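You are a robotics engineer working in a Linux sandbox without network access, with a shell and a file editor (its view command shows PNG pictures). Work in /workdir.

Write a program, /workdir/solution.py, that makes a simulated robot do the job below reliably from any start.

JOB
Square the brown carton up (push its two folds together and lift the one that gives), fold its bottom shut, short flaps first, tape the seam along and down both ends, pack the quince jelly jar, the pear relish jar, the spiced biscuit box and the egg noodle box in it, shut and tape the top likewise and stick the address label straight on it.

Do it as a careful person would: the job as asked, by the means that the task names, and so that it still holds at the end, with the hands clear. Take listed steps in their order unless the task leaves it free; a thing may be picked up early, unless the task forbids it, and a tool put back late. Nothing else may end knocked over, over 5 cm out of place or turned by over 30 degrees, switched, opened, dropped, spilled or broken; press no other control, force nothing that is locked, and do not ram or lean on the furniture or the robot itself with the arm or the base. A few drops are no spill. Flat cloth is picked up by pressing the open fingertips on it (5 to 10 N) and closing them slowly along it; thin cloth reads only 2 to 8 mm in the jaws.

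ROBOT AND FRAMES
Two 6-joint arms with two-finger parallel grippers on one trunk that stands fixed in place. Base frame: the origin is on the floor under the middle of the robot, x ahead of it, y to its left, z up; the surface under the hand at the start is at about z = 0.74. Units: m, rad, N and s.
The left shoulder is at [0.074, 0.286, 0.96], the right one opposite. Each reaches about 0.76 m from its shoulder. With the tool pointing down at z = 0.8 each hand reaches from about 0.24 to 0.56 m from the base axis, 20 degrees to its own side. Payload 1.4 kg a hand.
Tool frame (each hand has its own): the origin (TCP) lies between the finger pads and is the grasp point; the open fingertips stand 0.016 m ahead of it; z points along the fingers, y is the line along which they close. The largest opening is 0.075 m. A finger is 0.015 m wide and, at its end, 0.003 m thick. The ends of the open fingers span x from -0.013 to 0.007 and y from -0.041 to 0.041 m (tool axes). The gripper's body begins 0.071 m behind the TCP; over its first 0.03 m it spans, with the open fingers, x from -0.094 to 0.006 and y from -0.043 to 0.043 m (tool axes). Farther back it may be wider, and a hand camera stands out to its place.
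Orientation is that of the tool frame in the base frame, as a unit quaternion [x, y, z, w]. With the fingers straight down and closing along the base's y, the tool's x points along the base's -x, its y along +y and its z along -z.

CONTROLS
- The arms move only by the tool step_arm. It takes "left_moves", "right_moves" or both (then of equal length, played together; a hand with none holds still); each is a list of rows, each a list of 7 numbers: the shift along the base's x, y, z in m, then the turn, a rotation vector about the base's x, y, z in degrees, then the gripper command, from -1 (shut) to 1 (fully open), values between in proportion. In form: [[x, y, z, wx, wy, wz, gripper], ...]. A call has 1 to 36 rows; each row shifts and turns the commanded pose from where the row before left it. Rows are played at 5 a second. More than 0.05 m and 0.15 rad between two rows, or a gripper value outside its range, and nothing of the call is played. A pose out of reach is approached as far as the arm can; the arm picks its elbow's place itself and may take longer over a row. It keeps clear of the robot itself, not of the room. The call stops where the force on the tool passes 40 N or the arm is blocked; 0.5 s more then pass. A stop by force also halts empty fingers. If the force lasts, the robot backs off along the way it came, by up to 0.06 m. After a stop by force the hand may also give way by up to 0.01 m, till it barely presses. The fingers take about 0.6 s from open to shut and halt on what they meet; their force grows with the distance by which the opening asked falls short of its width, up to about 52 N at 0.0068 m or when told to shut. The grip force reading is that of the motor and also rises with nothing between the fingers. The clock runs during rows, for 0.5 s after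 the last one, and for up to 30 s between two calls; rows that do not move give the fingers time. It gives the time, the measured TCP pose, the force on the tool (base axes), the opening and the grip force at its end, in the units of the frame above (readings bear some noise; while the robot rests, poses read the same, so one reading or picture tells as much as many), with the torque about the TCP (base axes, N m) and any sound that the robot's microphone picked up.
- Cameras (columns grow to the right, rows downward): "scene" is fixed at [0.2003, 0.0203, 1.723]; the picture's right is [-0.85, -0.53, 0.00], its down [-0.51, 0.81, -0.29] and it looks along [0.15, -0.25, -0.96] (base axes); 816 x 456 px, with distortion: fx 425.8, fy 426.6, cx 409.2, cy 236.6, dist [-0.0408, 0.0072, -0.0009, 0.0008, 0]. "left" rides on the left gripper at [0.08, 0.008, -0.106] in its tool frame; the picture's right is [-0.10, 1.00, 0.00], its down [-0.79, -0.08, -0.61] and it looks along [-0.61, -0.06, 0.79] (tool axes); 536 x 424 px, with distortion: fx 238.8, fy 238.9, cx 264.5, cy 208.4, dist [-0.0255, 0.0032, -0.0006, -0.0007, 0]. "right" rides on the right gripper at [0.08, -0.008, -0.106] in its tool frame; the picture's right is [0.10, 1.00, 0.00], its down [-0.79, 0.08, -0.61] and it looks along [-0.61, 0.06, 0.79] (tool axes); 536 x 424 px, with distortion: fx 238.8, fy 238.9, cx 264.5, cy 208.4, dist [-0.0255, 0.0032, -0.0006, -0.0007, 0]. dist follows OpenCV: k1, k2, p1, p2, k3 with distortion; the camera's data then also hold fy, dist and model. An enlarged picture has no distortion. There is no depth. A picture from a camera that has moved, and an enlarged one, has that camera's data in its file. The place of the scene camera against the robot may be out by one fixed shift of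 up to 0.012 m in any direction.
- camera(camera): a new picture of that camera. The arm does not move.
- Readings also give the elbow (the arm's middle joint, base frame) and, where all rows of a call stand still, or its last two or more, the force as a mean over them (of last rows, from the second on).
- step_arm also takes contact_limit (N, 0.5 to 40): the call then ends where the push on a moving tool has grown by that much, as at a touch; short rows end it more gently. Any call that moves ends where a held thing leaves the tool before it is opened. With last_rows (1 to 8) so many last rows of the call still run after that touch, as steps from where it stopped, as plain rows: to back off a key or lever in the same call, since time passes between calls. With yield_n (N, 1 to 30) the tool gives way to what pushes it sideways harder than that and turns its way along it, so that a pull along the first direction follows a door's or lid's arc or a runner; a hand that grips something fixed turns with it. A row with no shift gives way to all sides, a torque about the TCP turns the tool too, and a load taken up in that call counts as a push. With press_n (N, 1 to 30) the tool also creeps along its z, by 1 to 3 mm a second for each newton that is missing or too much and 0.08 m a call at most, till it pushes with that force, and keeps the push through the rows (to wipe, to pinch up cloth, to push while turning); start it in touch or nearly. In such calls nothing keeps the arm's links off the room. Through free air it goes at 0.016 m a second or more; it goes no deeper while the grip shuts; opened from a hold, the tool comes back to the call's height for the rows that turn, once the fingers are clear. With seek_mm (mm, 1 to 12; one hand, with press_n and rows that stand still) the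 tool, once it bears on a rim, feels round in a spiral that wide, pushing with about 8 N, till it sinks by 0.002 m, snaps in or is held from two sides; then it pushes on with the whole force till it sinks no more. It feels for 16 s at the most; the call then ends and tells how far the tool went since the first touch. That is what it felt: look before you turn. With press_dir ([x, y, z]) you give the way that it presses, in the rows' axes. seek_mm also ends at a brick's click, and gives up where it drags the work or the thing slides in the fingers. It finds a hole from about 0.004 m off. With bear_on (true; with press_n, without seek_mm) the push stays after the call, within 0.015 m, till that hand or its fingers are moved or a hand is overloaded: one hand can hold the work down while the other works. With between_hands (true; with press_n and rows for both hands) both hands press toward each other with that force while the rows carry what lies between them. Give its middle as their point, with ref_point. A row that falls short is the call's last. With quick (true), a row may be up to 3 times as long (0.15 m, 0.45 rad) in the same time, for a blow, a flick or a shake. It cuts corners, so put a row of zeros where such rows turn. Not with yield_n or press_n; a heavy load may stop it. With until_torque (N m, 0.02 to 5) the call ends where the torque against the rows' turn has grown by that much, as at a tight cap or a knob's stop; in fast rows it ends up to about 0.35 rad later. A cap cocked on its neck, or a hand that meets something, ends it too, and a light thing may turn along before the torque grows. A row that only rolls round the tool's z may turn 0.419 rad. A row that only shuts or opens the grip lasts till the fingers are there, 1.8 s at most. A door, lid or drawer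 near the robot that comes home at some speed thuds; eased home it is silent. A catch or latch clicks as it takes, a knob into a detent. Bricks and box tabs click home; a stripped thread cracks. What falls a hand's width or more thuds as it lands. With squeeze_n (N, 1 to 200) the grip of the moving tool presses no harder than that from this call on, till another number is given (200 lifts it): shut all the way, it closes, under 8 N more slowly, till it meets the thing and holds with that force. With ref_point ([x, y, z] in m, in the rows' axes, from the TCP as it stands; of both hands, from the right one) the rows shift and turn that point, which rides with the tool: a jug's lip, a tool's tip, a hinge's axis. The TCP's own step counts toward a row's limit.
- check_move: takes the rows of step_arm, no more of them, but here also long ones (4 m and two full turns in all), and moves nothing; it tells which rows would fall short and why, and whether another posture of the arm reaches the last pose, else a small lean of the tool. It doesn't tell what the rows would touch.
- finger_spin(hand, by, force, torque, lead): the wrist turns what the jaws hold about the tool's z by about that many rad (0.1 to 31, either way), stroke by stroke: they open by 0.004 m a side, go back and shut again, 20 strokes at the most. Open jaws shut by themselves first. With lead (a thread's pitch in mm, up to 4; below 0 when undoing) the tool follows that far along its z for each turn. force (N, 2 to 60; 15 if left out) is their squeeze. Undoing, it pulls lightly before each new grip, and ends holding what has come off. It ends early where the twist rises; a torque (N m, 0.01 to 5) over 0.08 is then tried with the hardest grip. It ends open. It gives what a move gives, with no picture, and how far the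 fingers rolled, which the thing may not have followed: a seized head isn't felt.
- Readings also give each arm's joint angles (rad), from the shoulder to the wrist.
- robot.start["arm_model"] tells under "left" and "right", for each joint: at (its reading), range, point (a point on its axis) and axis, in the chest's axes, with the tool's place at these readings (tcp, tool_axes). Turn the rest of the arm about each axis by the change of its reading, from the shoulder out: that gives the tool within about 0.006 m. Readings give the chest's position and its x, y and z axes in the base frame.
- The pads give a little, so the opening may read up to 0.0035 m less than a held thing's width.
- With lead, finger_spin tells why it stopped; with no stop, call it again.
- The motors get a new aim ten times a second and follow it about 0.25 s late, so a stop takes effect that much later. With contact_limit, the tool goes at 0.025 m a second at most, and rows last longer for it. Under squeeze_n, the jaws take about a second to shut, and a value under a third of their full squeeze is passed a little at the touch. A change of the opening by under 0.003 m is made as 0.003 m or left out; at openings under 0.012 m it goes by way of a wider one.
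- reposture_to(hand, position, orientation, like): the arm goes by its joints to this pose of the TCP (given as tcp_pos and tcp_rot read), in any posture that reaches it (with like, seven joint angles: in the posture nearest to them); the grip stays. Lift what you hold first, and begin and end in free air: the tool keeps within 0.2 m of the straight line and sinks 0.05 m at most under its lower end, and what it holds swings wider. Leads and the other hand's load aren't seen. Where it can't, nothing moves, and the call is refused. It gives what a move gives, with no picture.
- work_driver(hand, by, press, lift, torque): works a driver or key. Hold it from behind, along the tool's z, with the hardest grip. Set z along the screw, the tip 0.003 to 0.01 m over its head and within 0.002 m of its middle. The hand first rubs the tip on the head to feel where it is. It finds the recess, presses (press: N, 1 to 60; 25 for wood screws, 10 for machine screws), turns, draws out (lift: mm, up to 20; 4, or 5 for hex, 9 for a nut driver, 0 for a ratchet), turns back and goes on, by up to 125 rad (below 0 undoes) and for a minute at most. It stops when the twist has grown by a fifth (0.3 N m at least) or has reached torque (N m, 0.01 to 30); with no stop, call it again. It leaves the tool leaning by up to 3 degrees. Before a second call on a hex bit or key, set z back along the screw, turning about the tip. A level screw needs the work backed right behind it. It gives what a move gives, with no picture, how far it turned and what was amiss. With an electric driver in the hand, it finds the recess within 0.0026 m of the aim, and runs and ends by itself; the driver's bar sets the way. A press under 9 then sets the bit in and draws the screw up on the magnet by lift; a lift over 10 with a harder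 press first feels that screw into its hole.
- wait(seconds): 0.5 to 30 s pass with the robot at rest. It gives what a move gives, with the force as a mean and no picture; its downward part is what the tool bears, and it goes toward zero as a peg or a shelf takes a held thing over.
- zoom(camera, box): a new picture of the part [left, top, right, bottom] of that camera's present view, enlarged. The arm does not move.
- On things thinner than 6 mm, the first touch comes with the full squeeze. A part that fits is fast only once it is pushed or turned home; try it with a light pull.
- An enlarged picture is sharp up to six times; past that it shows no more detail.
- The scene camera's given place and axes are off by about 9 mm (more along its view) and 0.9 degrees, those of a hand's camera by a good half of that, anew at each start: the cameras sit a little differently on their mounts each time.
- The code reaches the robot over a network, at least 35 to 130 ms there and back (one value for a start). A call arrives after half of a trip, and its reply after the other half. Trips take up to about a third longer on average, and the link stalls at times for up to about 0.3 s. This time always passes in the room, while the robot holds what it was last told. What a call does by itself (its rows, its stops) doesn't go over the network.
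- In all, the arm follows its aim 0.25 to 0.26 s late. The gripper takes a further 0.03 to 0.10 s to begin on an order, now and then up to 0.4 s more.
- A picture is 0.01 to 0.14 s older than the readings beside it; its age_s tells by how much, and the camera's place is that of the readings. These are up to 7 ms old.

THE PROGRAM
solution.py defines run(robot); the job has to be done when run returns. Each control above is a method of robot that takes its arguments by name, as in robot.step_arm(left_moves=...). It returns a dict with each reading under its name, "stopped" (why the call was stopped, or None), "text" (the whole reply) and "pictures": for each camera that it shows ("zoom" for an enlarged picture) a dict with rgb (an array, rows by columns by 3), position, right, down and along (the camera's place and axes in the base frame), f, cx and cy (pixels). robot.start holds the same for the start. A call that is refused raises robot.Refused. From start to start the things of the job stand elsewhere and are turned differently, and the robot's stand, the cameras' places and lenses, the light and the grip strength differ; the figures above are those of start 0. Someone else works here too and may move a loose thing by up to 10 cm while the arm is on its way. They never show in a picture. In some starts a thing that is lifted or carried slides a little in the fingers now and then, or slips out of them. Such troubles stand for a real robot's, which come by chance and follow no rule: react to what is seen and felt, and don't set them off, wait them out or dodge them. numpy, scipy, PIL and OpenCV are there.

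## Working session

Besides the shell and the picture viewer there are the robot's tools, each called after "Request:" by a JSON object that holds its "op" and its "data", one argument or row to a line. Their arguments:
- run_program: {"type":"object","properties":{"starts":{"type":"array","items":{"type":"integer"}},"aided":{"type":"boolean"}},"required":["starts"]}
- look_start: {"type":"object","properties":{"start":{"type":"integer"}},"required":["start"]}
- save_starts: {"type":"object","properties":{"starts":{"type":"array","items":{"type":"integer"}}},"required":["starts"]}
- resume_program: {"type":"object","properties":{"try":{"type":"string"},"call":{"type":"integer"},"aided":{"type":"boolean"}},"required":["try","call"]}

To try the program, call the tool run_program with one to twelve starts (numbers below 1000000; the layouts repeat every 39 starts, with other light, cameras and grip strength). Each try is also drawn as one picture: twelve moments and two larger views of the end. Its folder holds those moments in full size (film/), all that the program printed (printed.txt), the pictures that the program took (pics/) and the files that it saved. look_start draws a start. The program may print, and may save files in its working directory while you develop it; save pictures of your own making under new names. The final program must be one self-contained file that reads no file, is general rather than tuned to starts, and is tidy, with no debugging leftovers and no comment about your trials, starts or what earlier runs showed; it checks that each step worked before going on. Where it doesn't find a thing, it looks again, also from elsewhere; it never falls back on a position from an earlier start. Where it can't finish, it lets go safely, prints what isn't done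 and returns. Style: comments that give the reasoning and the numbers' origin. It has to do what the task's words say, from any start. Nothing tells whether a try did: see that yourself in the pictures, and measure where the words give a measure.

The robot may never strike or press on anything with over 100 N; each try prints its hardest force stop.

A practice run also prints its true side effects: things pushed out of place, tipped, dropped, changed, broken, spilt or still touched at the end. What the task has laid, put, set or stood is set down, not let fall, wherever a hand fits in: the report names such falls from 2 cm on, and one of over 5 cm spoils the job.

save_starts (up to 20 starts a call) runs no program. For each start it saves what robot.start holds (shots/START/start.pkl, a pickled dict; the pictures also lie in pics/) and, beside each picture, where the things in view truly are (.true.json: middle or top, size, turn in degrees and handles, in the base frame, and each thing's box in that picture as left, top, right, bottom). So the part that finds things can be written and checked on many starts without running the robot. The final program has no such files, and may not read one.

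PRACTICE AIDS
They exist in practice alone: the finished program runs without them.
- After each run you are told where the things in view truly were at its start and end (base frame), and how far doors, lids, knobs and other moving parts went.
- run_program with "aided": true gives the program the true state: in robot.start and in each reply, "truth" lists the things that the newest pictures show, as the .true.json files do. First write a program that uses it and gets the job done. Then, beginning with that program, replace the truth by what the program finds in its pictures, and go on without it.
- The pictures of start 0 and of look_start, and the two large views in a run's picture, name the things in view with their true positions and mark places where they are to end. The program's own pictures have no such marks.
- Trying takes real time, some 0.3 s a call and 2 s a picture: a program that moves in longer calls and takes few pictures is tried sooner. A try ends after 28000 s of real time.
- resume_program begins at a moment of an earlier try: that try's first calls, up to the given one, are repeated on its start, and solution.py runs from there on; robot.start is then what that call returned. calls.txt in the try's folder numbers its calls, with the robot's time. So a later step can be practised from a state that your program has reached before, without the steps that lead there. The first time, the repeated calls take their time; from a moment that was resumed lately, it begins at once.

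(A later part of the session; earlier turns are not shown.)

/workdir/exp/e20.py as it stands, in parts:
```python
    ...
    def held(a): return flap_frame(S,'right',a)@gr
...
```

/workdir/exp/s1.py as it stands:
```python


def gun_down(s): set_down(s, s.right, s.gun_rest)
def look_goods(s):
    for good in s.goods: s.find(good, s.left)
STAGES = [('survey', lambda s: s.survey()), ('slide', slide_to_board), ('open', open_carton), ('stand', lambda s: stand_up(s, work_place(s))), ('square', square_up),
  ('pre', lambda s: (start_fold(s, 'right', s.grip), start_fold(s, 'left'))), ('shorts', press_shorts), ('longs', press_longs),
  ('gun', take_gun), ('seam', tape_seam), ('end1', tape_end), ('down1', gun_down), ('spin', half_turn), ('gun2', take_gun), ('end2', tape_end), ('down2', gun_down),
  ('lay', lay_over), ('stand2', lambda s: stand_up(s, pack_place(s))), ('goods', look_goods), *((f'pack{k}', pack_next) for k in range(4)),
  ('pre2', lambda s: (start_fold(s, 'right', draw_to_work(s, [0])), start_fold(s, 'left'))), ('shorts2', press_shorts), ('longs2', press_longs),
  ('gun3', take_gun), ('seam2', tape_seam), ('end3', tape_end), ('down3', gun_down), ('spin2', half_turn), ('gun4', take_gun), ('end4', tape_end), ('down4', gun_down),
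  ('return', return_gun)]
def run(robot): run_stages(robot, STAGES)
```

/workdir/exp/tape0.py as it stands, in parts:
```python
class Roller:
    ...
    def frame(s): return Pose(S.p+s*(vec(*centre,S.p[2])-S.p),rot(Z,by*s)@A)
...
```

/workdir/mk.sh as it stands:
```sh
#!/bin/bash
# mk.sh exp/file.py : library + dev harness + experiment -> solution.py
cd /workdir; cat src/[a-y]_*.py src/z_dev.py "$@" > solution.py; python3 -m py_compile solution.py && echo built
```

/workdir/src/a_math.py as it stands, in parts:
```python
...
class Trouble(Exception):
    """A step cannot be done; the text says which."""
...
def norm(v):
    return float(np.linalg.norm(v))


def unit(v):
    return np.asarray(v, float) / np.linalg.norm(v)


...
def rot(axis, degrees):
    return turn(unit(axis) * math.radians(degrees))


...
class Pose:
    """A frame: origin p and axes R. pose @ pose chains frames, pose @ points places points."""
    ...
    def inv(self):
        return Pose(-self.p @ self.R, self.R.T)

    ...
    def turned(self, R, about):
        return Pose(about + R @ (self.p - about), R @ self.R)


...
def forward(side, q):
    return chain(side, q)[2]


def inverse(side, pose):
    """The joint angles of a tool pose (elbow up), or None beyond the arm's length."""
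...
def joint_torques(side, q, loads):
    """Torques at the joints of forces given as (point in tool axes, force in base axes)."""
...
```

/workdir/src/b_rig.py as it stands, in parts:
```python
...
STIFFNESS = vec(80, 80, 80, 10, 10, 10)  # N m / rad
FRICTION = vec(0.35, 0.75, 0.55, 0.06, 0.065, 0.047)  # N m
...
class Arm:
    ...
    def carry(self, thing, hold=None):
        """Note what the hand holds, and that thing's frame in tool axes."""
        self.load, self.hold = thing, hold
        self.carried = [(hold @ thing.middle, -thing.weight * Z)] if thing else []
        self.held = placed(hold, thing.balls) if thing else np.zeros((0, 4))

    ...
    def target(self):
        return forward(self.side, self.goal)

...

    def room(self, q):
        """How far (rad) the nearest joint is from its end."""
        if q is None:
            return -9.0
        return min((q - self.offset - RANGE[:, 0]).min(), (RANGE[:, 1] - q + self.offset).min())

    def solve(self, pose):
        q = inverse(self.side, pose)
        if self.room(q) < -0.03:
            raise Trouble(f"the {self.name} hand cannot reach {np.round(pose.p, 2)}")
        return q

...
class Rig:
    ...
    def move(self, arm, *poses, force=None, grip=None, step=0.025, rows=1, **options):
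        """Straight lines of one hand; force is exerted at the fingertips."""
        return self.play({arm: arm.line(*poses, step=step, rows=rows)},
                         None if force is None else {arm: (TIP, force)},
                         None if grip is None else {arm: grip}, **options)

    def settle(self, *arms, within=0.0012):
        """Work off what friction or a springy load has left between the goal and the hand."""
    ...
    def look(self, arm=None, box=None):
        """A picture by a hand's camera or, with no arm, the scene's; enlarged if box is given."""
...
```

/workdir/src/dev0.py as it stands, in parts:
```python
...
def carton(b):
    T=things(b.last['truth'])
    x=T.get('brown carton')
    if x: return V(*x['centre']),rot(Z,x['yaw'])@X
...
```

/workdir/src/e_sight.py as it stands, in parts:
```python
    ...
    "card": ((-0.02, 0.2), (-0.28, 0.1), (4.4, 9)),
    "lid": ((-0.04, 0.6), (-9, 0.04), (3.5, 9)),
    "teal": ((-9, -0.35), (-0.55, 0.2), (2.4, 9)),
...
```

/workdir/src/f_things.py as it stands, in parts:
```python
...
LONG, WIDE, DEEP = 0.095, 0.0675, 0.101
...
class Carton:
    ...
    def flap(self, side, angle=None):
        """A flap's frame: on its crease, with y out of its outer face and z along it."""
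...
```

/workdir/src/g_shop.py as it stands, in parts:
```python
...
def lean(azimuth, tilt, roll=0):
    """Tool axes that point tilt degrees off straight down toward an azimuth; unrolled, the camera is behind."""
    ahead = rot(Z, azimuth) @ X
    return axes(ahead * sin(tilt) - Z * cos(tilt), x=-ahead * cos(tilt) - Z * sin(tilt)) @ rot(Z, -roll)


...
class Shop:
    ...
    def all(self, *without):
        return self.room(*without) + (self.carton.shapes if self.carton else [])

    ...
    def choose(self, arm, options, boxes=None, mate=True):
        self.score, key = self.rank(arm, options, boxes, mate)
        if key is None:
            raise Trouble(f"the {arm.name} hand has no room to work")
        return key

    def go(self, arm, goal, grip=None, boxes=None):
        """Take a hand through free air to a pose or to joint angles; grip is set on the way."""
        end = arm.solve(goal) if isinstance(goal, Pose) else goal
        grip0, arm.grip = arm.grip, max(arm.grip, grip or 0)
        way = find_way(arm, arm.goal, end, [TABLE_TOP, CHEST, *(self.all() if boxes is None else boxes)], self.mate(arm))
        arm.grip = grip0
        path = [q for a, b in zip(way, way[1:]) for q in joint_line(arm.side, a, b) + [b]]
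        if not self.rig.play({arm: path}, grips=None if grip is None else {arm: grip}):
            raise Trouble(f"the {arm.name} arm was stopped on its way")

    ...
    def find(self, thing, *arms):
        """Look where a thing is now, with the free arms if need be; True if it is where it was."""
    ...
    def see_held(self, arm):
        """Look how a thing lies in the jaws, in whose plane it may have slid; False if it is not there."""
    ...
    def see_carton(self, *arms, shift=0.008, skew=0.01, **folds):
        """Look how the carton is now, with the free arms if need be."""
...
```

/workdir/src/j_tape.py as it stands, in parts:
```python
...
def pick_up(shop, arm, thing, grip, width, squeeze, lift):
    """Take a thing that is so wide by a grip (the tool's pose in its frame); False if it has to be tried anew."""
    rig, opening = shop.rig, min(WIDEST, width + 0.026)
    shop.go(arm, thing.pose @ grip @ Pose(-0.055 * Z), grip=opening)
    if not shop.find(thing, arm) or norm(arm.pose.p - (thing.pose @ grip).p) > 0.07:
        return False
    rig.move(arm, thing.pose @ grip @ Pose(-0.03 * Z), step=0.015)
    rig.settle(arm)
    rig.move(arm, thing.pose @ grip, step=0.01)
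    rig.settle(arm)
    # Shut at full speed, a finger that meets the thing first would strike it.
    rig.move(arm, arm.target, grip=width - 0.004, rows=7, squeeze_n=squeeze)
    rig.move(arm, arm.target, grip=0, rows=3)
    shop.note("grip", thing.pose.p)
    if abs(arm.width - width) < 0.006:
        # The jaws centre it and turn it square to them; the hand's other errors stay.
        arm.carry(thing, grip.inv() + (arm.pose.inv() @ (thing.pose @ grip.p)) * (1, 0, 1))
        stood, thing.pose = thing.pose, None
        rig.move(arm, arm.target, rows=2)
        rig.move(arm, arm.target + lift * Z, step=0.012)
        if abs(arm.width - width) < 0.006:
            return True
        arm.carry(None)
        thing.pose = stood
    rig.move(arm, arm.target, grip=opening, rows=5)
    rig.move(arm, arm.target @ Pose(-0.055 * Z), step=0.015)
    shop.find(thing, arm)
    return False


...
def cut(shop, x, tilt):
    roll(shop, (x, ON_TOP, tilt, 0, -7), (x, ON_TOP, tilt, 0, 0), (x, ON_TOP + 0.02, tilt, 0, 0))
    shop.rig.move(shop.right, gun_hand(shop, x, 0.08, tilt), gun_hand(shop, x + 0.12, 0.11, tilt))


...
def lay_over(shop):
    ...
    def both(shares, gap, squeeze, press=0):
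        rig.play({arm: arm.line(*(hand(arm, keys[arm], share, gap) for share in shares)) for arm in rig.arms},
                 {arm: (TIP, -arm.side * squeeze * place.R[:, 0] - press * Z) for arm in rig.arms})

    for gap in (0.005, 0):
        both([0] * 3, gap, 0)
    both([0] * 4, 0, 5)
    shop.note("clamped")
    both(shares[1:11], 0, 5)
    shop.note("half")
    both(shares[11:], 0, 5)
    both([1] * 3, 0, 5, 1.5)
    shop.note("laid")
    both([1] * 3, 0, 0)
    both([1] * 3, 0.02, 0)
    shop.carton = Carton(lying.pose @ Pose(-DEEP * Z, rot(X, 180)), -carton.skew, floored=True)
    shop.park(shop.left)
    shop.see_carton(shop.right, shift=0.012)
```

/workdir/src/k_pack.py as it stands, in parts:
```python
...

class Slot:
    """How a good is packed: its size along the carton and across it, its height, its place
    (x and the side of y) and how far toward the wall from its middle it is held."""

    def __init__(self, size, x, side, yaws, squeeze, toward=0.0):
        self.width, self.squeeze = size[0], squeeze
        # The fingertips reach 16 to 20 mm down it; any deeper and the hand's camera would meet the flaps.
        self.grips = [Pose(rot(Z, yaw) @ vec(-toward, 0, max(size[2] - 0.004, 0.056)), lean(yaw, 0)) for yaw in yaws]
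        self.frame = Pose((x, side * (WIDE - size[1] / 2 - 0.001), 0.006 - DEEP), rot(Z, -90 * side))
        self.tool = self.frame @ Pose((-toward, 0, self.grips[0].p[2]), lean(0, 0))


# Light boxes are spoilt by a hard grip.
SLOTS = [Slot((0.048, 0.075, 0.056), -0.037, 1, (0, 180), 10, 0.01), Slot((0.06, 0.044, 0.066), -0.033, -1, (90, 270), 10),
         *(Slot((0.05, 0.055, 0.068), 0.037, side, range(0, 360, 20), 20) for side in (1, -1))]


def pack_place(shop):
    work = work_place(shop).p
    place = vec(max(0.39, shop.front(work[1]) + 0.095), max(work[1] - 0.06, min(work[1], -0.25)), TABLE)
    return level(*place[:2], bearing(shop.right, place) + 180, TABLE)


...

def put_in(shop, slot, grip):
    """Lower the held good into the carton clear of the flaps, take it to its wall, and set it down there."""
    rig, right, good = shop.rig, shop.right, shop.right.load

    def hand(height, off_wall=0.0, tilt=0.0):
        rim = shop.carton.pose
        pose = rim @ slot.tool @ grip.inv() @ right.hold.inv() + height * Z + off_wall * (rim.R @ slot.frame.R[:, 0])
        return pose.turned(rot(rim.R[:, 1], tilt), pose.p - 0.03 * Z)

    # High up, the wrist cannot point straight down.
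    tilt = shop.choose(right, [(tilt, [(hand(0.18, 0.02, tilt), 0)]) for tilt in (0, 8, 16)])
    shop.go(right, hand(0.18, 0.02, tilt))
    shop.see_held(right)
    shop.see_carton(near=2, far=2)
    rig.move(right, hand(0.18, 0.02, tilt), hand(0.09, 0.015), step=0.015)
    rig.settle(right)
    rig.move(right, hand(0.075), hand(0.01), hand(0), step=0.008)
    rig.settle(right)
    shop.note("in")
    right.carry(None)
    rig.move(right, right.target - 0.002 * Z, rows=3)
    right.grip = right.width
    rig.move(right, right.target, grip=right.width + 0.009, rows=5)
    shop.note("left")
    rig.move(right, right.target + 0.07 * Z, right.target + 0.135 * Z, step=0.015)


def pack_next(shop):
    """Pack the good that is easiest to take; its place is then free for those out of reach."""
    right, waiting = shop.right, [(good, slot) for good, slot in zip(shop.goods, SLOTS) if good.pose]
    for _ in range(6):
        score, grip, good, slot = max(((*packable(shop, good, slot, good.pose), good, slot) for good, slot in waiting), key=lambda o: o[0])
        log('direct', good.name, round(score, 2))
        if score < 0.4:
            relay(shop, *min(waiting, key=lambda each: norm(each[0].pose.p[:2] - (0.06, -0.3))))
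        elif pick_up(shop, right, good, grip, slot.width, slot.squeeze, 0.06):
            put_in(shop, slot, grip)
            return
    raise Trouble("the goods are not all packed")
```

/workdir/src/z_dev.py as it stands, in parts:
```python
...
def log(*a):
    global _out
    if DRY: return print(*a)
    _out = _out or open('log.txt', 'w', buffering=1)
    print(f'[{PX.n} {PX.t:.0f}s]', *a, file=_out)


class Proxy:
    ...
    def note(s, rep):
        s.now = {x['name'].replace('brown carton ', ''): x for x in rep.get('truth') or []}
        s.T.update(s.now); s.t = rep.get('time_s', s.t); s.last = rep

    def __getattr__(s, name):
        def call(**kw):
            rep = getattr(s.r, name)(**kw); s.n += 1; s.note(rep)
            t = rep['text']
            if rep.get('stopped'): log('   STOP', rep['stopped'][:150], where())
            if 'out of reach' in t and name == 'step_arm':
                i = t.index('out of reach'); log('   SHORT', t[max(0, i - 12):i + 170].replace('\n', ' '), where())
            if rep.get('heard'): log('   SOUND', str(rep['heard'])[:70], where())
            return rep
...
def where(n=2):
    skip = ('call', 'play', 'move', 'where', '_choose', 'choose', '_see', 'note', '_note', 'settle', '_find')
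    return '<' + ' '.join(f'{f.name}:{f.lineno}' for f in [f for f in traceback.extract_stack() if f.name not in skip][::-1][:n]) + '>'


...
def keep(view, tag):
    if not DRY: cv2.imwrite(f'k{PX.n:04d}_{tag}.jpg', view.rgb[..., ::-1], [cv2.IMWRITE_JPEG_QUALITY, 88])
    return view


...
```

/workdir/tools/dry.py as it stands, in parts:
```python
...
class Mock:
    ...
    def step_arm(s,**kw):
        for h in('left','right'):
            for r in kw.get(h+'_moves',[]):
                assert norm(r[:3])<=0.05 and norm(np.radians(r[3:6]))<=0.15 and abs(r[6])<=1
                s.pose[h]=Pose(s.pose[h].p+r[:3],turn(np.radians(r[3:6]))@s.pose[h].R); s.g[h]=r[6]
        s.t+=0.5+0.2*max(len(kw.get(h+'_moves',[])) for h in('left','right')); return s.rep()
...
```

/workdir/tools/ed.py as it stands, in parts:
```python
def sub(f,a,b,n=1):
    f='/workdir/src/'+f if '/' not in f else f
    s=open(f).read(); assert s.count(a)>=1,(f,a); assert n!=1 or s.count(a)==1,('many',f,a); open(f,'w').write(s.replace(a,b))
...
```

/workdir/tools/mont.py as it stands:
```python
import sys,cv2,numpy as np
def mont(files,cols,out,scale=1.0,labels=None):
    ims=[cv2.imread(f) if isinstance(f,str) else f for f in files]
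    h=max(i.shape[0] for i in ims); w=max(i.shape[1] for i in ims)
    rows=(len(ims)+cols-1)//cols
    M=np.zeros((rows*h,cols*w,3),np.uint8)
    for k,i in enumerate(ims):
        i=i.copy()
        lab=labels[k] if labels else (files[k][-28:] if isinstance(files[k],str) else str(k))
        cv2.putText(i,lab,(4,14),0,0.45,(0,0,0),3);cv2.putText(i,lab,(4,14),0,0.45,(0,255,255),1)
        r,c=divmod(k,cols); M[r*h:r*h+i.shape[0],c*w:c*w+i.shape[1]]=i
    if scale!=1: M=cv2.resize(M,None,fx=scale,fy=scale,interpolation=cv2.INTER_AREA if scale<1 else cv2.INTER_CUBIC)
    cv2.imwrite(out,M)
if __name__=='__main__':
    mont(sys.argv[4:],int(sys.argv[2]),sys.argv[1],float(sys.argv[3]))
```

View /workdir/view/m.png

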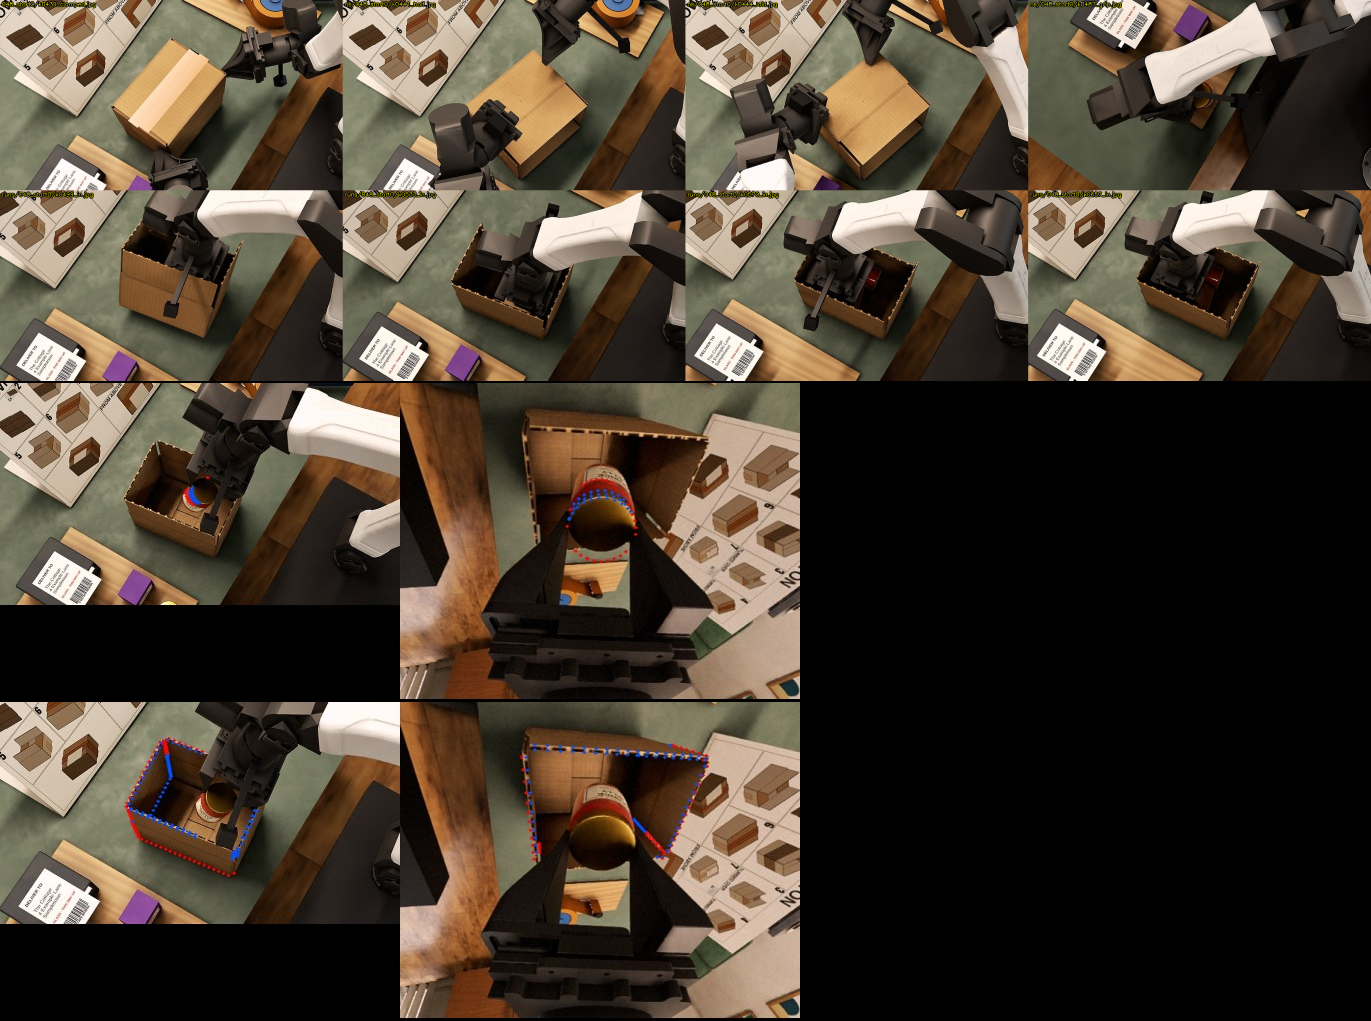

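```bash
cd /workdir; r=runs/048_start0; ls $r/pics | awk -F_ '$1>=225 && $1<=270' | grep png | tr '\n' ' '; sed -n 120,213p src/e_sight.py; grep -h '\[60[0-9] \|\[62[4-6] ' $r/log.txt | cut -c1-150
```

```text
        depth = np.linalg.norm(points - eye, axis=1)
        side = np.cross((points - eye) / depth[:, None], along)
        length = np.linalg.norm(side, axis=1)
        side /= length[:, None] + 1e-9
        # A ray on either side of an edge tells if it is an outline, a crease, or hidden.
        hits = []
        for sign in (-1, 1):
            rays = (points + 0.0005 * sign * side - eye) / depth[:, None]
            depths, normals = map(np.array, zip(*(shape.cast(eye, rays) for shape in shapes)))
            first, each = depths.argmin(0), np.arange(len(rays))
            hits.append((depths[first, each] - depth, normals[first, each], first))
        (gap_a, normal_a, part_a), (gap_b, normal_b, part_b) = hits
        paints = np.array([shape.paint or "" for shape in shapes])
        smooth = ((np.maximum(gap_a, gap_b) < 0.007) & ((normal_a * normal_b).sum(1) > 0.9)
                  & (paints[part_a] == paints[part_b]))
        paints = paints[np.where(gap_a < gap_b, part_a, part_b)]
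        self.kept = ((np.abs(np.minimum(gap_a, gap_b)) < 0.007) & ~smooth & (length > 0.25) & (paints != "")
                     & visible(view, points, others))
        rim = np.maximum(gap_a, gap_b) > 1
        self.side = (side * np.where(gap_a < gap_b, 1, -1)[:, None])[self.kept]
        self.points, self.along, self.paints, self.rim = (a[self.kept] for a in (points, along, paints, rim))
        self.weights = np.where(rim, 1, 0.5)[self.kept] * length[self.kept]
        self.pixel = float(np.median(depth)) / view.f

    def place(self, shapes):
        return np.vstack([shape.pose @ (shares * shape.half) for shape, shares in zip(shapes, self.shares)])

    def profiles(self, reach, blur):
        """For each point, how well an edge of the picture fits at each offset across the outline."""
        view, count = self.view, round(reach / self.STEP)
        pixels = view.project(self.points)
        across = (view.project(self.points + self.STEP * self.side) - pixels)[:, None] * np.arange(-count, count + 1)[:, None]
        colours = np.mean([colours_at(view, view.project(self.points + slide * self.along)[:, None] + across)
                           for slide in (-0.002, -0.0007, 0.0007, 0.002)], 0)
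        half = max(1, round(self.pixel / self.STEP))
        change = np.roll(colours, half, 1) - np.roll(colours, -half, 1)
        strength = cv2.blur((change ** 2 * np.float32([3, 3, 1])).sum(-1), (half | 1, 1))
        peaks = (strength >= np.roll(strength, 1, 1)) & (strength > np.roll(strength, -1, 1))
        peaks[:, :half + 1] = peaks[:, -half - 1:] = False
        own = np.zeros(strength.shape, np.float32)
        for paint in set(self.paints):
            own[self.paints == paint] = painted(colours[self.paints == paint], paint)
        inner, outer = np.roll(own, 2 * half + 1, 1), np.roll(own, -2 * half - 1, 1)
        fitting = peaks * strength / (strength + 0.02) * (0.15 + 0.85 * inner) * (1 - 0.35 * outer * self.rim[:, None])
        width = math.hypot(blur, 0.6 * self.pixel) / self.STEP
        bell = np.exp(-0.5 * (np.arange(-int(3 * width), int(3 * width) + 1) / width) ** 2)
        spread = fitting * 0
        for offset, height in enumerate(bell, -int(3 * width)):
            spread = np.maximum(spread, height * np.roll(fitting, offset, 1))
        return spread


class Fit:
    """The values at which model(values), a list of shapes, best fits the views' edges.

    spread is how far each value may be from the guess. quality is the share of the model's
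    visible edges that were found, and doubt how far each value could still be out."""

    def __init__(self, model, guess, spread, views, others=(), spacing=0.008):
        guess, spread = np.array(guess, float), np.array(spread, float)
        self.values, self.quality, self.doubt = guess, 0.0, spread
        chance = np.random.default_rng(0)
        for share, blur in ((1, 0.003), (0.35, 0.0016), (0.12, 0.0009)):
            shapes = model(self.values)
            self.outlines = [o for o in (Outline(view, shapes, others, spacing) for view in views) if len(o.points) > 5]
            if not self.outlines:
                return
            nudged = [model(self.values + 0.01 * step) for step in np.diag(spread)]
            slopes = np.vstack([np.transpose([((o.place(n)[o.kept] - o.points) * o.side).sum(1) / 0.01 for n in nudged])
                                for o in self.outlines])
            reach = min(0.07, 0.007 + 2.2 * share * np.linalg.norm(slopes, axis=1).max())
            profiles = np.vstack([o.profiles(reach, blur) for o in self.outlines])
            weights = np.concatenate([o.weights / math.sqrt(1 + o.pixel / 0.001) for o in self.outlines])
            length, weights = weights.sum() * spacing, weights / weights.sum()
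            rows, so_far = np.arange(len(profiles)), (self.values - guess) / spread

            def found(steps):
                columns = np.rint(steps @ slopes.T / Outline.STEP).astype(int) + profiles.shape[1] // 2
                return profiles[rows, np.clip(columns, 0, profiles.shape[1] - 1)]

            # Random search, narrowing on the best few; a slight pull keeps unseen values at the guess.
            steps = chance.normal(size=(int(2500 * share), len(guess))) * share
            steps[0] = 0
            for scale in share * 0.6 * 0.68 ** np.arange(9):
                scores = found(steps) @ weights - 0.003 * ((steps + so_far) ** 2).sum(1)
                best = steps[np.argsort(-scores)[:12]]
                jitter = chance.normal(size=(30, 12, len(guess))) * (chance.random((30, 12, len(guess))) < 0.55)
                steps = np.vstack([best, *(best + scale * jitter)])
            self.values = self.values + best[0] * spread
        support = found(best[:1])[0] * weights
        self.quality = float(support.sum())
        # Each 3 cm of edge that was found counts as one measurement good to 1.5 mm.
        knowledge = (slopes.T * support) @ slopes * length / 0.03 / 0.0015 ** 2
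        self.doubt = spread * np.sqrt(np.diag(np.linalg.inv(knowledge + np.eye(len(guess)))))
[603 923s] NOTE grip  l: F=[-0.3  0.3 -0.3] err=[ 3. -1.  1.] w=0.0468 r: F=[-1.9  7.2 35.5] err=[-13.  -2. -36.] w=0.0680  C=[0.366, -0.159, 0.792] y
[605 927s]    STOP stopped in row 6 (left hand): the held thing left the tool; the commanded pose is now the measured one <pick_up:1890 relay:2232>
[609 930s] FIND the biscuit box q=0.54 [ 0.372  0.045 88.354] moved [ -5. -32.  -3.] <pick_up:1897>
[624 955s] NOTE grip  l: F=[ 0.1  0.  -0.8] err=[1. 0. 1.] w=0.0740 r: F=[-0.3  0.   1.3] err=[ 1. -1. -3.] w=0.0462  C=[0.366, -0.159, 0.792] yaw=7 t
[626 958s]    STOP stopped in row 6 (right hand): the held thing left the tool; the commanded pose is now the measured one <pick_up:1890 pack_next:227
```

```bash
cd /workdir; grep -rh 'out of reach' runs/*/printed.txt runs/*/calls.txt 2>/dev/null | cut -c1-900 | sort -u | head -4; sed -n '570,575p' runs/048_start0/calls.txt | cut -c1-300;  head -3 runs/048_start0/calls.txt | cut -c1-300; ls runs/048_start0/pics | head -5;  ls runs/048_start0/pics | wc -l; grep -h 'r: F' runs/048_start0/log.txt | awk '$1>="[570" && $1<="[660"' | cut -c1-140
```

```text
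  SHORT  right hand out of reach, approached as far as the arm can: row 4 (row 4: joint 4 at its end (1 is at the shoulder); short by 0.015 m and 0.0 rad) right joints allow a turn about the tool's z of: [0.0, -0.698] chest position: [-0.00
right hand out of reach, approached as far as the arm can: row 5 (row 5: joint 4 at its end (1 is at the shoulder); short by 0.021 m and 0.0 rad)
570 869.4 s zoom
571 870.6 s step_arm
572 872.8 s step_arm
573 872.8 s zoom
574 875.4 s step_arm
575 879.4 s step_arm
1 4.0 s step_arm
2 4.0 s camera
3 8.0 s step_arm
301_zoom.json
301_zoom.png
302_left.json
302_left.png
303_right.json
366
[570 869s] NOTE in  l: F=[ 0.1  0.  -0.1] err=[-1.  0. -0.] w=0.0004 r: F=[-0.2 -1.7 -0.6] err=[2. 7. 1.] w=0.0592  C=[0.366, -0.159, 0.792]
[573 873s] NOTE left  l: F=[ 0.1  0.  -0.1] err=[-1.  0. -0.] w=0.0004 r: F=[-0.1  0.1  0.1] err=[0. 0. 0.] w=0.0600  C=[0.366, -0.16, 0.792
[603 923s] NOTE grip  l: F=[-0.3  0.3 -0.3] err=[ 3. -1.  1.] w=0.0468 r: F=[-1.9  7.2 35.5] err=[-13.  -2. -36.] w=0.0680  C=[0.366, -0.159
[624 955s] NOTE grip  l: F=[ 0.1  0.  -0.8] err=[1. 0. 1.] w=0.0740 r: F=[-0.3  0.   1.3] err=[ 1. -1. -3.] w=0.0462  C=[0.366, -0.159, 0.79
[641 974s] NOTE grip  l: F=[-0.  -0.   0.4] err=[ 0. -0. -0.] w=0.0740 r: F=[0.  0.4 0.5] err=[-1. -3. -2.] w=0.0462  C=[0.366, -0.159, 0.79
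[657 993s] NOTE in  l: F=[-0.   0.  -0.1] err=[0. 0. 1.] w=0.0740 r: F=[ 0.3  0.3 -2.6] err=[ 2. -3.  6.] w=0.0464  C=[0.366, -0.16, 0.792] 
[660 997s] NOTE left  l: F=[-0.   0.  -0.1] err=[0. 0. 1.] w=0.0740 r: F=[-0.1  0.3 -2.7] err=[ 6. -3.  8.] w=0.0562  C=[0.366, -0.16, 0.792
```

```bash
cd /workdir; r=runs/048_start0; python3 - <<'E'
import cv2,numpy as np,glob
r='/workdir/runs/048_start0/'
print([f.split('/')[-1] for f in sorted(glob.glob(r+'k*held*'))])
t=[]
for n in ('k0492','k0522','k0559','k0646'):
    im=cv2.imread(r+n+'_held.jpg'); im=im[:316,-400:]; t.append(cv2.resize(im[40:240,100:300],None,fx=1.7,fy=1.7))
cv2.imwrite('/workdir/view/m.png',np.hstack(t))
E
```

```text
['k0266_held.jpg', 'k0296_held.jpg', 'k0395_held.jpg', 'k0492_held.jpg', 'k0522_held.jpg', 'k0559_held.jpg', 'k0646_held.jpg']
```

View /workdir/view/m.png

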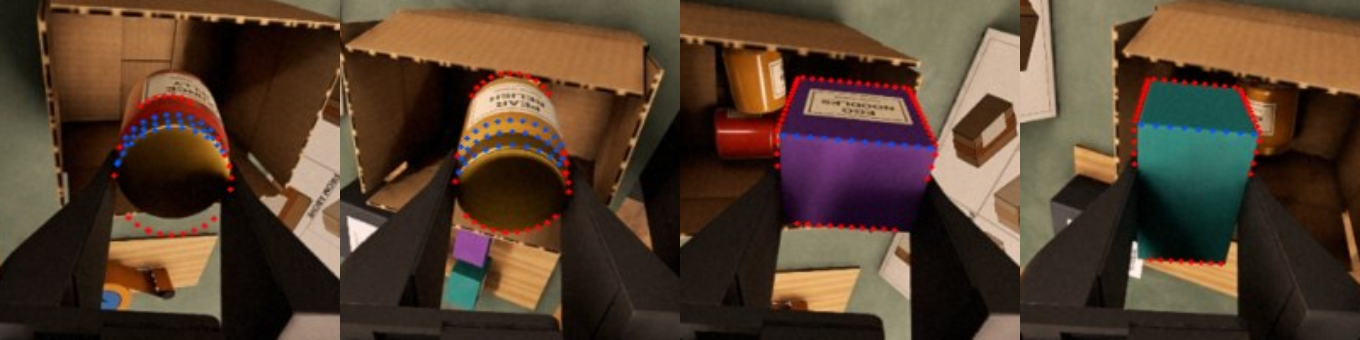

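```bash
cd /workdir; cat > solution.py <<'E'
import numpy as np
def run(robot):
    def show(tag, r):
        t = r['text']; i = t.find('out of reach')
        print(tag, r['right_tcp_pos'], r['right_tcp_rot'], r['right_joint angles'], r['stopped'], t[max(0,i-20):i+330].replace('\n',' | ') if i>=0 else '')
    z=[0,0,0,0,0,0,1]
    r=robot.step_arm(right_moves=[z]*3); show('start',r)
    r=robot.step_arm(right_moves=[[0,0,0,0,0,8,1]]*20+[z]*2); show('roll160',r)
    r=robot.step_arm(right_moves=[z]*3); show('hold',r)
    r=robot.step_arm(right_moves=[[0,0,0,0,0,-8,1]]*10+[z]*2); show('back80',r)
    r=robot.step_arm(right_moves=[[0,0,0.02,0,0,0,1]]*10+[z]*2); show('up200',r)
    r=robot.step_arm(right_moves=[z]*3); show('hold',r)
    r=robot.step_arm(right_moves=[[0,0,-0.02,0,0,0,1]]*5+[z]*2); show('down100',r)
    for k in range(2):
        r=robot.reposture_to(hand='right',position=r['right_tcp_pos'],orientation=r['right_tcp_rot'],like=r['right_joint angles']); show('repost',r); print(r['time_s'])
        r=robot.step_arm(right_moves=[z]*3); show('hold',r)
E
```

```text
(no output)
```

Request:
{"op": "run_program", "data": {
  "starts": [0],
  "aided": true
}}

```text
start 0: the program ran to its end; ended at 17 s after 11 calls; force stops 0; side effects: none; picture: runs/049_start0/film.png
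truly, at the start (base frame, m): brown carton middle [0.398, -0.234, 0.742], turned -84.0 degrees; quince jelly jar middle [0.303, 0.07, 0.782], turned -88.0 degrees; brown carton inside top [0.354, -0.238, 0.811], turned -84.0 degrees; pear relish jar middle [0.306, -0.026, 0.782], turned -88.0 degrees; spiced biscuit box middle [0.388, 0.077, 0.776], turned -88.0 degrees; egg noodle box middle [0.391, -0.033, 0.781], turned -88.0 degrees; address label middle [0.509, 0.029, 0.823], turned -88.0 degrees; brown carton left bottom flap middle [0.315, -0.215, 0.748], turned to 0.0 degrees (shut 90.0, open 0.0); brown carton front bottom flap middle [0.314, -0.243, 0.742], turned to 0.0 degrees (shut 90.0, open 0.0); brown carton left wall middle [0.395, -0.206, 0.748], turned to 2.0 degrees (shut 90.0, open 0.0); parts board middle [0.434, 0.026, 0.744], turned -88.0 degrees; brown carton back bottom flap middle [0.328, -0.377, 0.75], turned to 0.0 degrees (shut 90.0, open 0.0); brown carton back wall middle [0.413, -0.368, 0.75], turned to 178.0 degrees (shut 90.0, open 0.0); brown carton left top flap middle [0.476, -0.198, 0.748], turned to 0.0 degrees (shut 90.0, open 0.0); brown carton front top flap middle [0.483, -0.225, 0.742], turned to 0.0 degrees (shut 90.0, open 0.0); label feeder middle [0.535, 0.029, 0.785], turned -88.0 degrees
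truly, at the end (base frame, m): brown carton middle [0.398, -0.234, 0.742], turned -84.0 degrees; quince jelly jar middle [0.303, 0.07, 0.782], turned -88.0 degrees; brown carton inside top [0.354, -0.238, 0.811], turned -84.0 degrees; pear relish jar middle [0.306, -0.026, 0.782], turned -88.0 degrees; spiced biscuit box middle [0.388, 0.077, 0.776], turned -88.0 degrees; egg noodle box middle [0.391, -0.033, 0.781], turned -88.0 degrees; address label middle [0.509, 0.029, 0.823], turned -88.0 degrees; brown carton left bottom flap middle [0.315, -0.215, 0.748], turned to 0.0 degrees (shut 90.0, open 0.0); brown carton front bottom flap middle [0.314, -0.243, 0.742], turned to 0.0 degrees (shut 90.0, open 0.0); brown carton left wall middle [0.395, -0.206, 0.748], turned to 2.0 degrees (shut 90.0, open 0.0); brown carton back bottom flap middle [0.328, -0.377, 0.75], turned to 0.0 degrees (shut 90.0, open 0.0); brown carton back wall middle [0.413, -0.368, 0.75], turned to 178.0 degrees (shut 90.0, open 0.0); brown carton left top flap middle [0.476, -0.198, 0.748], turned to 0.0 degrees (shut 90.0, open 0.0); brown carton front top flap middle [0.483, -0.225, 0.742], turned to 0.0 degrees (shut 90.0, open 0.0); parts board middle [0.434, 0.026, 0.744], turned -88.0 degrees; brown carton back top flap middle [0.497, -0.359, 0.75], turned to 0.0 degrees (shut 90.0, open 0.0)
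truly, parts that move: brown carton left bottom flap turns from 90 (shut) to 0 (open) degrees: 0 at the start, 0 to 0 on the way, 0 at the end; brown carton front bottom flap turns from 90 (shut) to 0 (open) degrees: 0 at the start, 0 to 0 on the way, 0 at the end; brown carton left wall turns from 90 (shut) to 0 (open) degrees: 2 at the start, 2 to 2 on the way, 2 at the end; brown carton back bottom flap turns from 90 (shut) to 0 (open) degrees: 0 at the start, 0 to 0 on the way, 0 at the end; brown carton back wall turns from 90 (shut) to 0 (open) degrees: 178 at the start, 178 to 178 on the way, 178 at the end; brown carton left top flap turns from 90 (shut) to 0 (open) degrees: 0 at the start, 0 to 0 on the way, 0 at the end; brown carton front top flap turns from 90 (shut) to 0 (open) degrees: 0 at the start, 0 to 0 on the way, 0 at the end; brown carton back top flap turns from 90 (shut) to 0 (open) degrees: 0 at the start, 0 to 0 on the way, 0 at the end
start [0.3107, -0.2434, 0.9974] [0.001, 1.0, 0.003, 0.003] [0.187, 0.101, 0.0, 1.649, 1.384, 1.564, 0.188] None 
roll160 [0.312, -0.2393, 0.9969] [0.938, -0.347, -0.002, 0.001] [0.386, -0.131, 0.0, 1.88, 1.398, 1.569, -2.047] None  1.2221] | right hand out of reach, approached as far as the arm can: row 18 (row 18: joint 6 at its end (1 is at the shoulder); short by 0.002 m and 0.07 rad) | right joints allow a turn about the tool's z of: [4.363, 0.0] | chest position: [-0.0, 0.0001, 0.9601] | chest axes: [[1.0, 0.0, 0.0], [0.0, 1.0, 0.0], [0.0, 0.0, 1.0]]
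hold [0.312, -0.2396, 0.9969] [0.938, -0.347, -0.002, 0.001] [0.386, -0.131, 0.0, 1.88, 1.398, 1.569, -2.047] None 
back80 [0.3088, -0.2415, 0.9978] [-0.501, 0.866, 0.004, -0.001] [0.34, 0.063, 0.0, 1.689, 1.393, 1.566, -0.71] None 
up200 [0.3097, -0.2414, 1.0317] [-0.501, 0.865, 0.003, 0.0] [0.339, 0.08, 0.0, 1.534, 1.527, 1.566, -0.71] None  1.2229] | right hand out of reach, approached as far as the arm can: row 2 (row 2: joint 4 at its end (1 is at the shoulder); short by 0.007 m and 0.0 rad) | right joints allow a turn about the tool's z of: [2.967, -1.396] | chest position: [-0.0, 0.0001, 0.9601] | chest axes: [[1.0, 0.0, 0.0], [0.0, 1.0, 0.0], [0.0, 0.0, 1.0]]
hold [0.3098, -0.2414, 1.0317] [-0.501, 0.865, 0.003, 0.0] [0.339, 0.08, 0.0, 1.534, 1.527, 1.566, -0.71] None 
down100 [0.3105, -0.2408, 0.9329] [-0.499, 0.866, 0.002, 0.005] [0.339, 0.077, 0.0, 1.932, 1.124, 1.564, -0.707] None 
repost [0.3103, -0.2405, 0.9331] [-0.5, 0.866, 0.002, 0.004] [0.34, 0.077, 0.0, 1.932, 1.126, 1.566, -0.707] None 
14.2
hold [0.3103, -0.2405, 0.9331] [-0.5, 0.866, 0.002, 0.004] [0.34, 0.077, 0.0, 1.932, 1.126, 1.566, -0.707] None 
repost [0.3103, -0.2404, 0.9331] [-0.5, 0.866, 0.002, 0.004] [0.34, 0.077, 0.0, 1.932, 1.126, 1.566, -0.707] None 
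16.1
hold [0.3103, -0.2404, 0.9331] [-0.5, 0.866, 0.002, 0.004] [0.34, 0.077, 0.0, 1.932, 1.126, 1.566, -0.707] None
```

```bash
cd /workdir; ./mk.sh exp/s1.py; cat > tools/ckl.py <<'E'
import sys,runpy,pickle,glob
G=runpy.run_path('/workdir/solution.py')['run'].__globals__; G['_register'](); G['DRY']=True; globals().update({k:v for k,v in G.items() if not k.startswith('__')})
def load(run,name): return pickle.load(open(sorted(glob.glob(f'/workdir/runs/{run}/ck_*_{name}.pkl'))[-1],'rb'))[0]
E
python3 - <<'E'
exec(open('/workdir/tools/ckl.py').read())
for n in ('stand2','pack0','pack1','pack2','pack3'):
    s=load('048_start0',n); a=s.right
    print(n,'read',a.read,'aim-read',inverse(1,a.aim)-a.read,'lead',a.lead,'trim',a.trim, 'fk',(forward(1,a.read).p-a.read_pose.p))
print(a.offset)
E
grep -h '\[5[0-3][0-9] .*NOTE' runs/048_start0/log.txt | cut -c1-130; python3 tools/mont.py view/m.png 4 0.42 runs/048_start0/k0{502_left,536_left,573_left,603_grip}.jpg
```

```text
built
stand2 read [ 0.086  0.412  1.508  1.175  1.749 -0.038] aim-read [ 0.0072 -0.014  -0.0183  0.0148  0.0095  0.0068] lead [ 0.0044 -0.0094 -0.0069  0.006  -0.0033  0.0047] trim [ 0.     -0.0002 -0.      0.      0.     -0.    ] fk [-0.0002  0.0002 -0.0004]
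pack0 read [0.054 0.103 1.73  1.285 1.471 1.508] aim-read [ 0.002  -0.0169 -0.0382  0.0267  0.0441  0.009 ] lead [ 0.     -0.0094 -0.0069  0.006   0.      0.    ] trim [0. 0. 0. 0. 0. 0.] fk [-0.0003 -0.0003 -0.0003]
pack1 read [ 0.239  0.082  1.93   1.093  1.504 -1.47 ] aim-read [-0.0679 -0.0069 -0.0447  0.0474 -0.0662 -0.0615] lead [-0.0044 -0.0094 -0.0069  0.006  -0.0065 -0.0047] trim [-0.04    0.009   0.0035 -0.001  -0.04   -0.04  ] fk [ 0.      0.0002 -0.    ]
pack2 read [0.218 0.258 1.796 1.044 1.518 1.702] aim-read [ 0.002   0.0074 -0.1591  0.1382  0.0042  0.0011] lead [-0.     -0.0094 -0.0069  0.006   0.      0.    ] trim [0. 0. 0. 0. 0. 0.] fk [ 0.0001 -0.0001  0.0003]
pack3 read [ 0.22   0.318  1.648  1.162  1.52  -1.429] aim-read [-0.0018 -0.0245  0.0082 -0.0054 -0.0086 -0.0018] lead [-0.0044 -0.0094 -0.0069  0.006  -0.0065  0.0047] trim [ 0.      0.0105  0.0049 -0.0014 -0.04    0.0003] fk [-0.0001  0.0005 -0.0005]
[ 0.0028  0.0005 -0.0102  0.0365  0.0188 -0.0288]
[502 784s] NOTE left  l: F=[-0.   0.1 -0.1] err=[0. 0. 0.] w=0.0004 r: F=[-0.2  0.  -0.8] err=[3. 1. 2.] w=0.0580  C=[0.384, -0.18
[517 804s] NOTE grip  l: F=[ 0.   0.1 -0.1] err=[-0.  0.  0.] w=0.0004 r: F=[ 0.   0.3 -0.6] err=[ 2.  1. -5.] w=0.0496  C=[0.379,
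[533 824s] NOTE in  l: F=[ 0.1  0.  -0.1] err=[-1.  0. -0.] w=0.0004 r: F=[  1.   -0.9 -12.7] err=[ 6.  6. 14.] w=0.0504  C=[0.379
[536 828s] NOTE left  l: F=[ 0.1  0.  -0.1] err=[-1.  0. -0.] w=0.0004 r: F=[-7.1  0.1  3.2] err=[39. 14.  3.] w=0.0596  C=[0.377,
```

View /workdir/view/m.png

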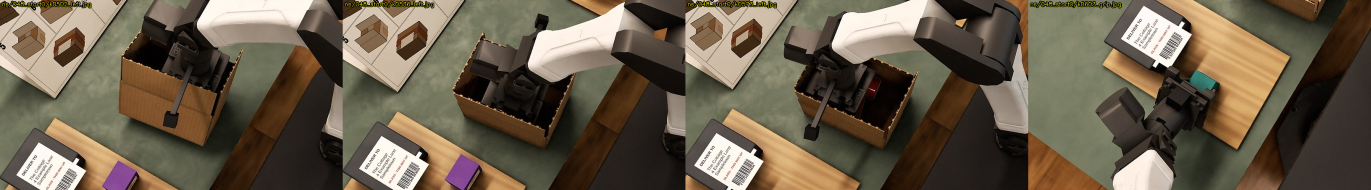

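```bash
cd /workdir; r=runs/048_start0; cat $r/pics/302_left.json | tr -d ' \n' | cut -c1-400; echo; for f in $r/pics/*_right.json; do python3 -c "
import json,sys; d=json.load(open('$f')); print('$f'[-14:-11], d.get('time_s'), end='; ')"; done; echo; sed -n '476p;492p;522p' $r/calls.txt
```

```text
{"position":[0.4289,-0.0431,0.9226],"right":[0.9936,0.0234,0.1113],"down":[-0.1127,0.0721,0.991],"along":[0.0152,-0.9971,0.0743],"f":238.8,"cx":264.5,"cy":208.4,"fy":238.9,"dist":[-0.0255,0.0032,-0.0006,-0.0007,0],"model":"radial","age_s":0.032}

303 None; 335 None; 379 None; 389 None; 396 None; 406 None; 408 None; 411 None; 438 None; 477 None; 495 None; 498 None; 512 None; 514 None; 516 None; 518 None; 523 None; 539 None; 541 None; 554 None; 570 None; 572 None; 589 None; 592 None; 608 None; 610 None; 664 None; 681 None; 684 None; 697 None; 699 None; 717 None; 724 None; 731 None; 735 None; 749 None; 754 None; 759 None; 769 None; 773 None; 779 None; 789 None; 793 None; 798 None; 808 None; 812 None; 817 None; 827 None; 831 None; 
476 752.8 s camera
492 771.9 s camera
522 812.9 s camera
```

```bash
cd /workdir; python3 - <<'E'
import cv2,numpy as np,json
r='/workdir/runs/048_start0/pics/'
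t=[]
for n in (539,554,570,572,589):
    im=cv2.imread(r+f'{n}_right.png'); d=json.load(open(r+f'{n}_right.json')); print(n,d['position'])
    t.append(cv2.resize(im[70:290,160:380],None,fx=1.25,fy=1.25))
cv2.imwrite('/workdir/view/m.png',np.hstack(t))
E
```

```text
539 [0.2986, -0.1548, 1.091]
554 [0.2194, -0.0201, 0.9709]
570 [0.33, -0.3304, 1.0862]
572 [0.33, -0.3305, 1.0862]
589 [0.3059, -0.0276, 0.9719]
```

View /workdir/view/m.png

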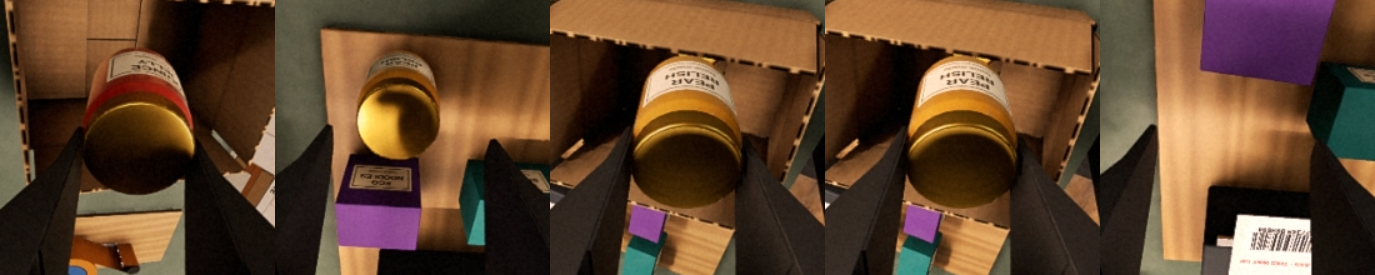

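```bash
cd /workdir; python3 - <<'E'
exec(open('/workdir/tools/ed.py').read())
f='src/k_pack.py'
cut(f,'class Slot','def pack_place','''class Slot:
    """How a good is packed: its size along the carton and across it, its place (x, and the side
    of y), the turns of the hand that grip it so, and how far from its middle it is held."""

    def __init__(self, size, x, side, yaws, squeeze, toward=0.0):
        self.width, self.squeeze = size[0], squeeze
        self.frame = Pose((x, side * (WIDE - size[1] / 2 - 0.004), 0.006 - DEEP), rot(Z, -90 * side))
        # Any lower, and the hand's camera would meet a flap. The lean centres the hand's body between the flaps.
        hold = Pose((-toward, 0, 0.058), lean(0, 6))
        self.grips = [Pose(R=rot(Z, yaw)) @ hold for yaw in yaws]
        self.tool = self.frame @ hold


# Light boxes are spoilt by a hard grip.
SLOTS = [Slot((0.048, 0.075), -0.037, 1, (0, 180), 10, 0.012), Slot((0.06, 0.048), -0.033, -1, (90, 270), 10),
         *(Slot((0.05, 0.055), 0.038, side, range(0, 360, 20), 20) for side in (1, -1))]


''')
cut(f,'def put_in','def pack_next','''def put_in(shop, slot, grip):
    """Lower the held good into the carton clear of the flaps, take it to its wall, and set it down there."""
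    rig, right = shop.rig, shop.right

    def hand(height, off_wall=0.0, tilt=0.0):
        rim = shop.carton.pose
        pose = rim @ slot.tool @ Pose(-slid * X) + height * Z + off_wall * (rim.R @ slot.frame.R[:, 0])
        return pose.turned(rot(rim.R[:, 1], tilt), pose.p - 0.03 * Z)

    slid = 0.0
    # High up, the wrist cannot point straight down.
    tilt = shop.choose(right, [(tilt, [(hand(0.18, 0.018, tilt), 0)]) for tilt in (0, 8, 16)])
    shop.go(right, hand(0.18, 0.018, tilt))
    shop.see_held(right)
    slid = np.clip((right.hold.p - grip.inv().p)[0] / 2, -0.005, 0.005)
    shop.see_carton(near=2, far=2)
    rig.move(right, hand(0.18, 0.018, tilt), step=0.015)
    for nudge in (0, 0.004, 0.008):
        outward = nudge * shop.carton.pose.R @ unit(np.sign(slot.frame.p) * (1, 1, 0))
        rig.move(right, hand(0.1, 0.012), hand(0.078) + outward, step=0.012)
        rig.settle(right)
        # One that stops short has come down on a neighbour.
        if all(rig.move(right, hand(height) + outward, step=0.008) and right.pose.p[2] < right.target.p[2] + 0.016 for height in (0.035, 0)):
            break
        shop.note("short")
        rig.move(right, hand(0.085), step=0.012)
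        shop.see_carton(near=2, far=2)
    else:
        raise Trouble(f"{right.load.name} does not go into the carton")
    shop.note("in")
    right.carry(None)
    rig.move(right, right.target - 0.002 * Z, rows=3)
    right.grip = right.width
    rig.move(right, right.target, grip=right.width + 0.009, rows=5)
    shop.note("left")
    rig.move(right, hand(0.07), hand(0.135, 0.004), step=0.015)


''')
f='src/b_rig.py'
sub(f,'''    def room(self, q):''','''    def check_aim(self):
        """A stop leaves the robot's aim only roughly known. In free air it follows from the readings."""
        strain = self.strain() - self.push
        if np.abs(strain / FRICTION).max() > 3.5:
            log('   RESYNC', self.name, (strain / FRICTION).round(1), where())
            self.aim = forward(self.side, self.read + self.lead - joint_torques(self.side, self.read, self.carried) / STIFFNESS)
            self.trim, self.push = np.zeros(6), np.zeros(6)
            self.goal = self.q

    def room(self, q):''')
sub('src/g_shop.py','''        end = arm.solve(goal) if isinstance(goal, Pose) else goal
''','''        end = arm.solve(goal) if isinstance(goal, Pose) else goal
        arm.check_aim()
''')
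f='src/j_tape.py'
sub(f,'''    both(shares[1:11], 0, 5)
    shop.note("half")
    both(shares[11:], 0, 5)
''','''    for k in range(1, 21, 2):
        both(shares[k:k + 2], 0, 5)
        shop.note(f"s{k + 1}"); keep(rig.look(shop.right), 'rr')
''')
sub(f,"if not shop.find(thing, arm) or norm(arm.pose.p - (thing.pose @ grip).p) > 0.07:\n        return False\n","if not shop.find(thing, arm):\n        return False\n    if norm(arm.pose.p - (thing.pose @ grip).p) > 0.07:\n        shop.go(arm, thing.pose @ grip @ Pose(-0.055 * Z))\n")
sub('src/e_sight.py','"lid": ((-0.04, 0.6), (-9, 0.04), (3.5, 9))','"lid": ((-0.04, 0.7), (-9, 0.04), (2.5, 9))')
sub('src/z_dev.py',"log('   SHORT', t[max(0, i - 12):i + 170]","log('   SHORT', t[max(0, i - 12):i + 270]")
E
./mk.sh exp/s1.py; export OMP_NUM_THREADS=1; python3 tools/dry.py 0
```

```text
built
ok 1 of 1 time 989
<take_flap:1632 take_short:1696> median 0.85 worst 0.09(0) 0.68(0) 1.02(0) 1.02(0)
<press_shorts:1789 run_stages:2464> median 0.58 worst 0.58(0) 0.58(0)
<take_flap:1632 fold_long:1820> median 0.87 worst -0.48(0) 0.74(0) 1.0(0) 1.02(0)
```

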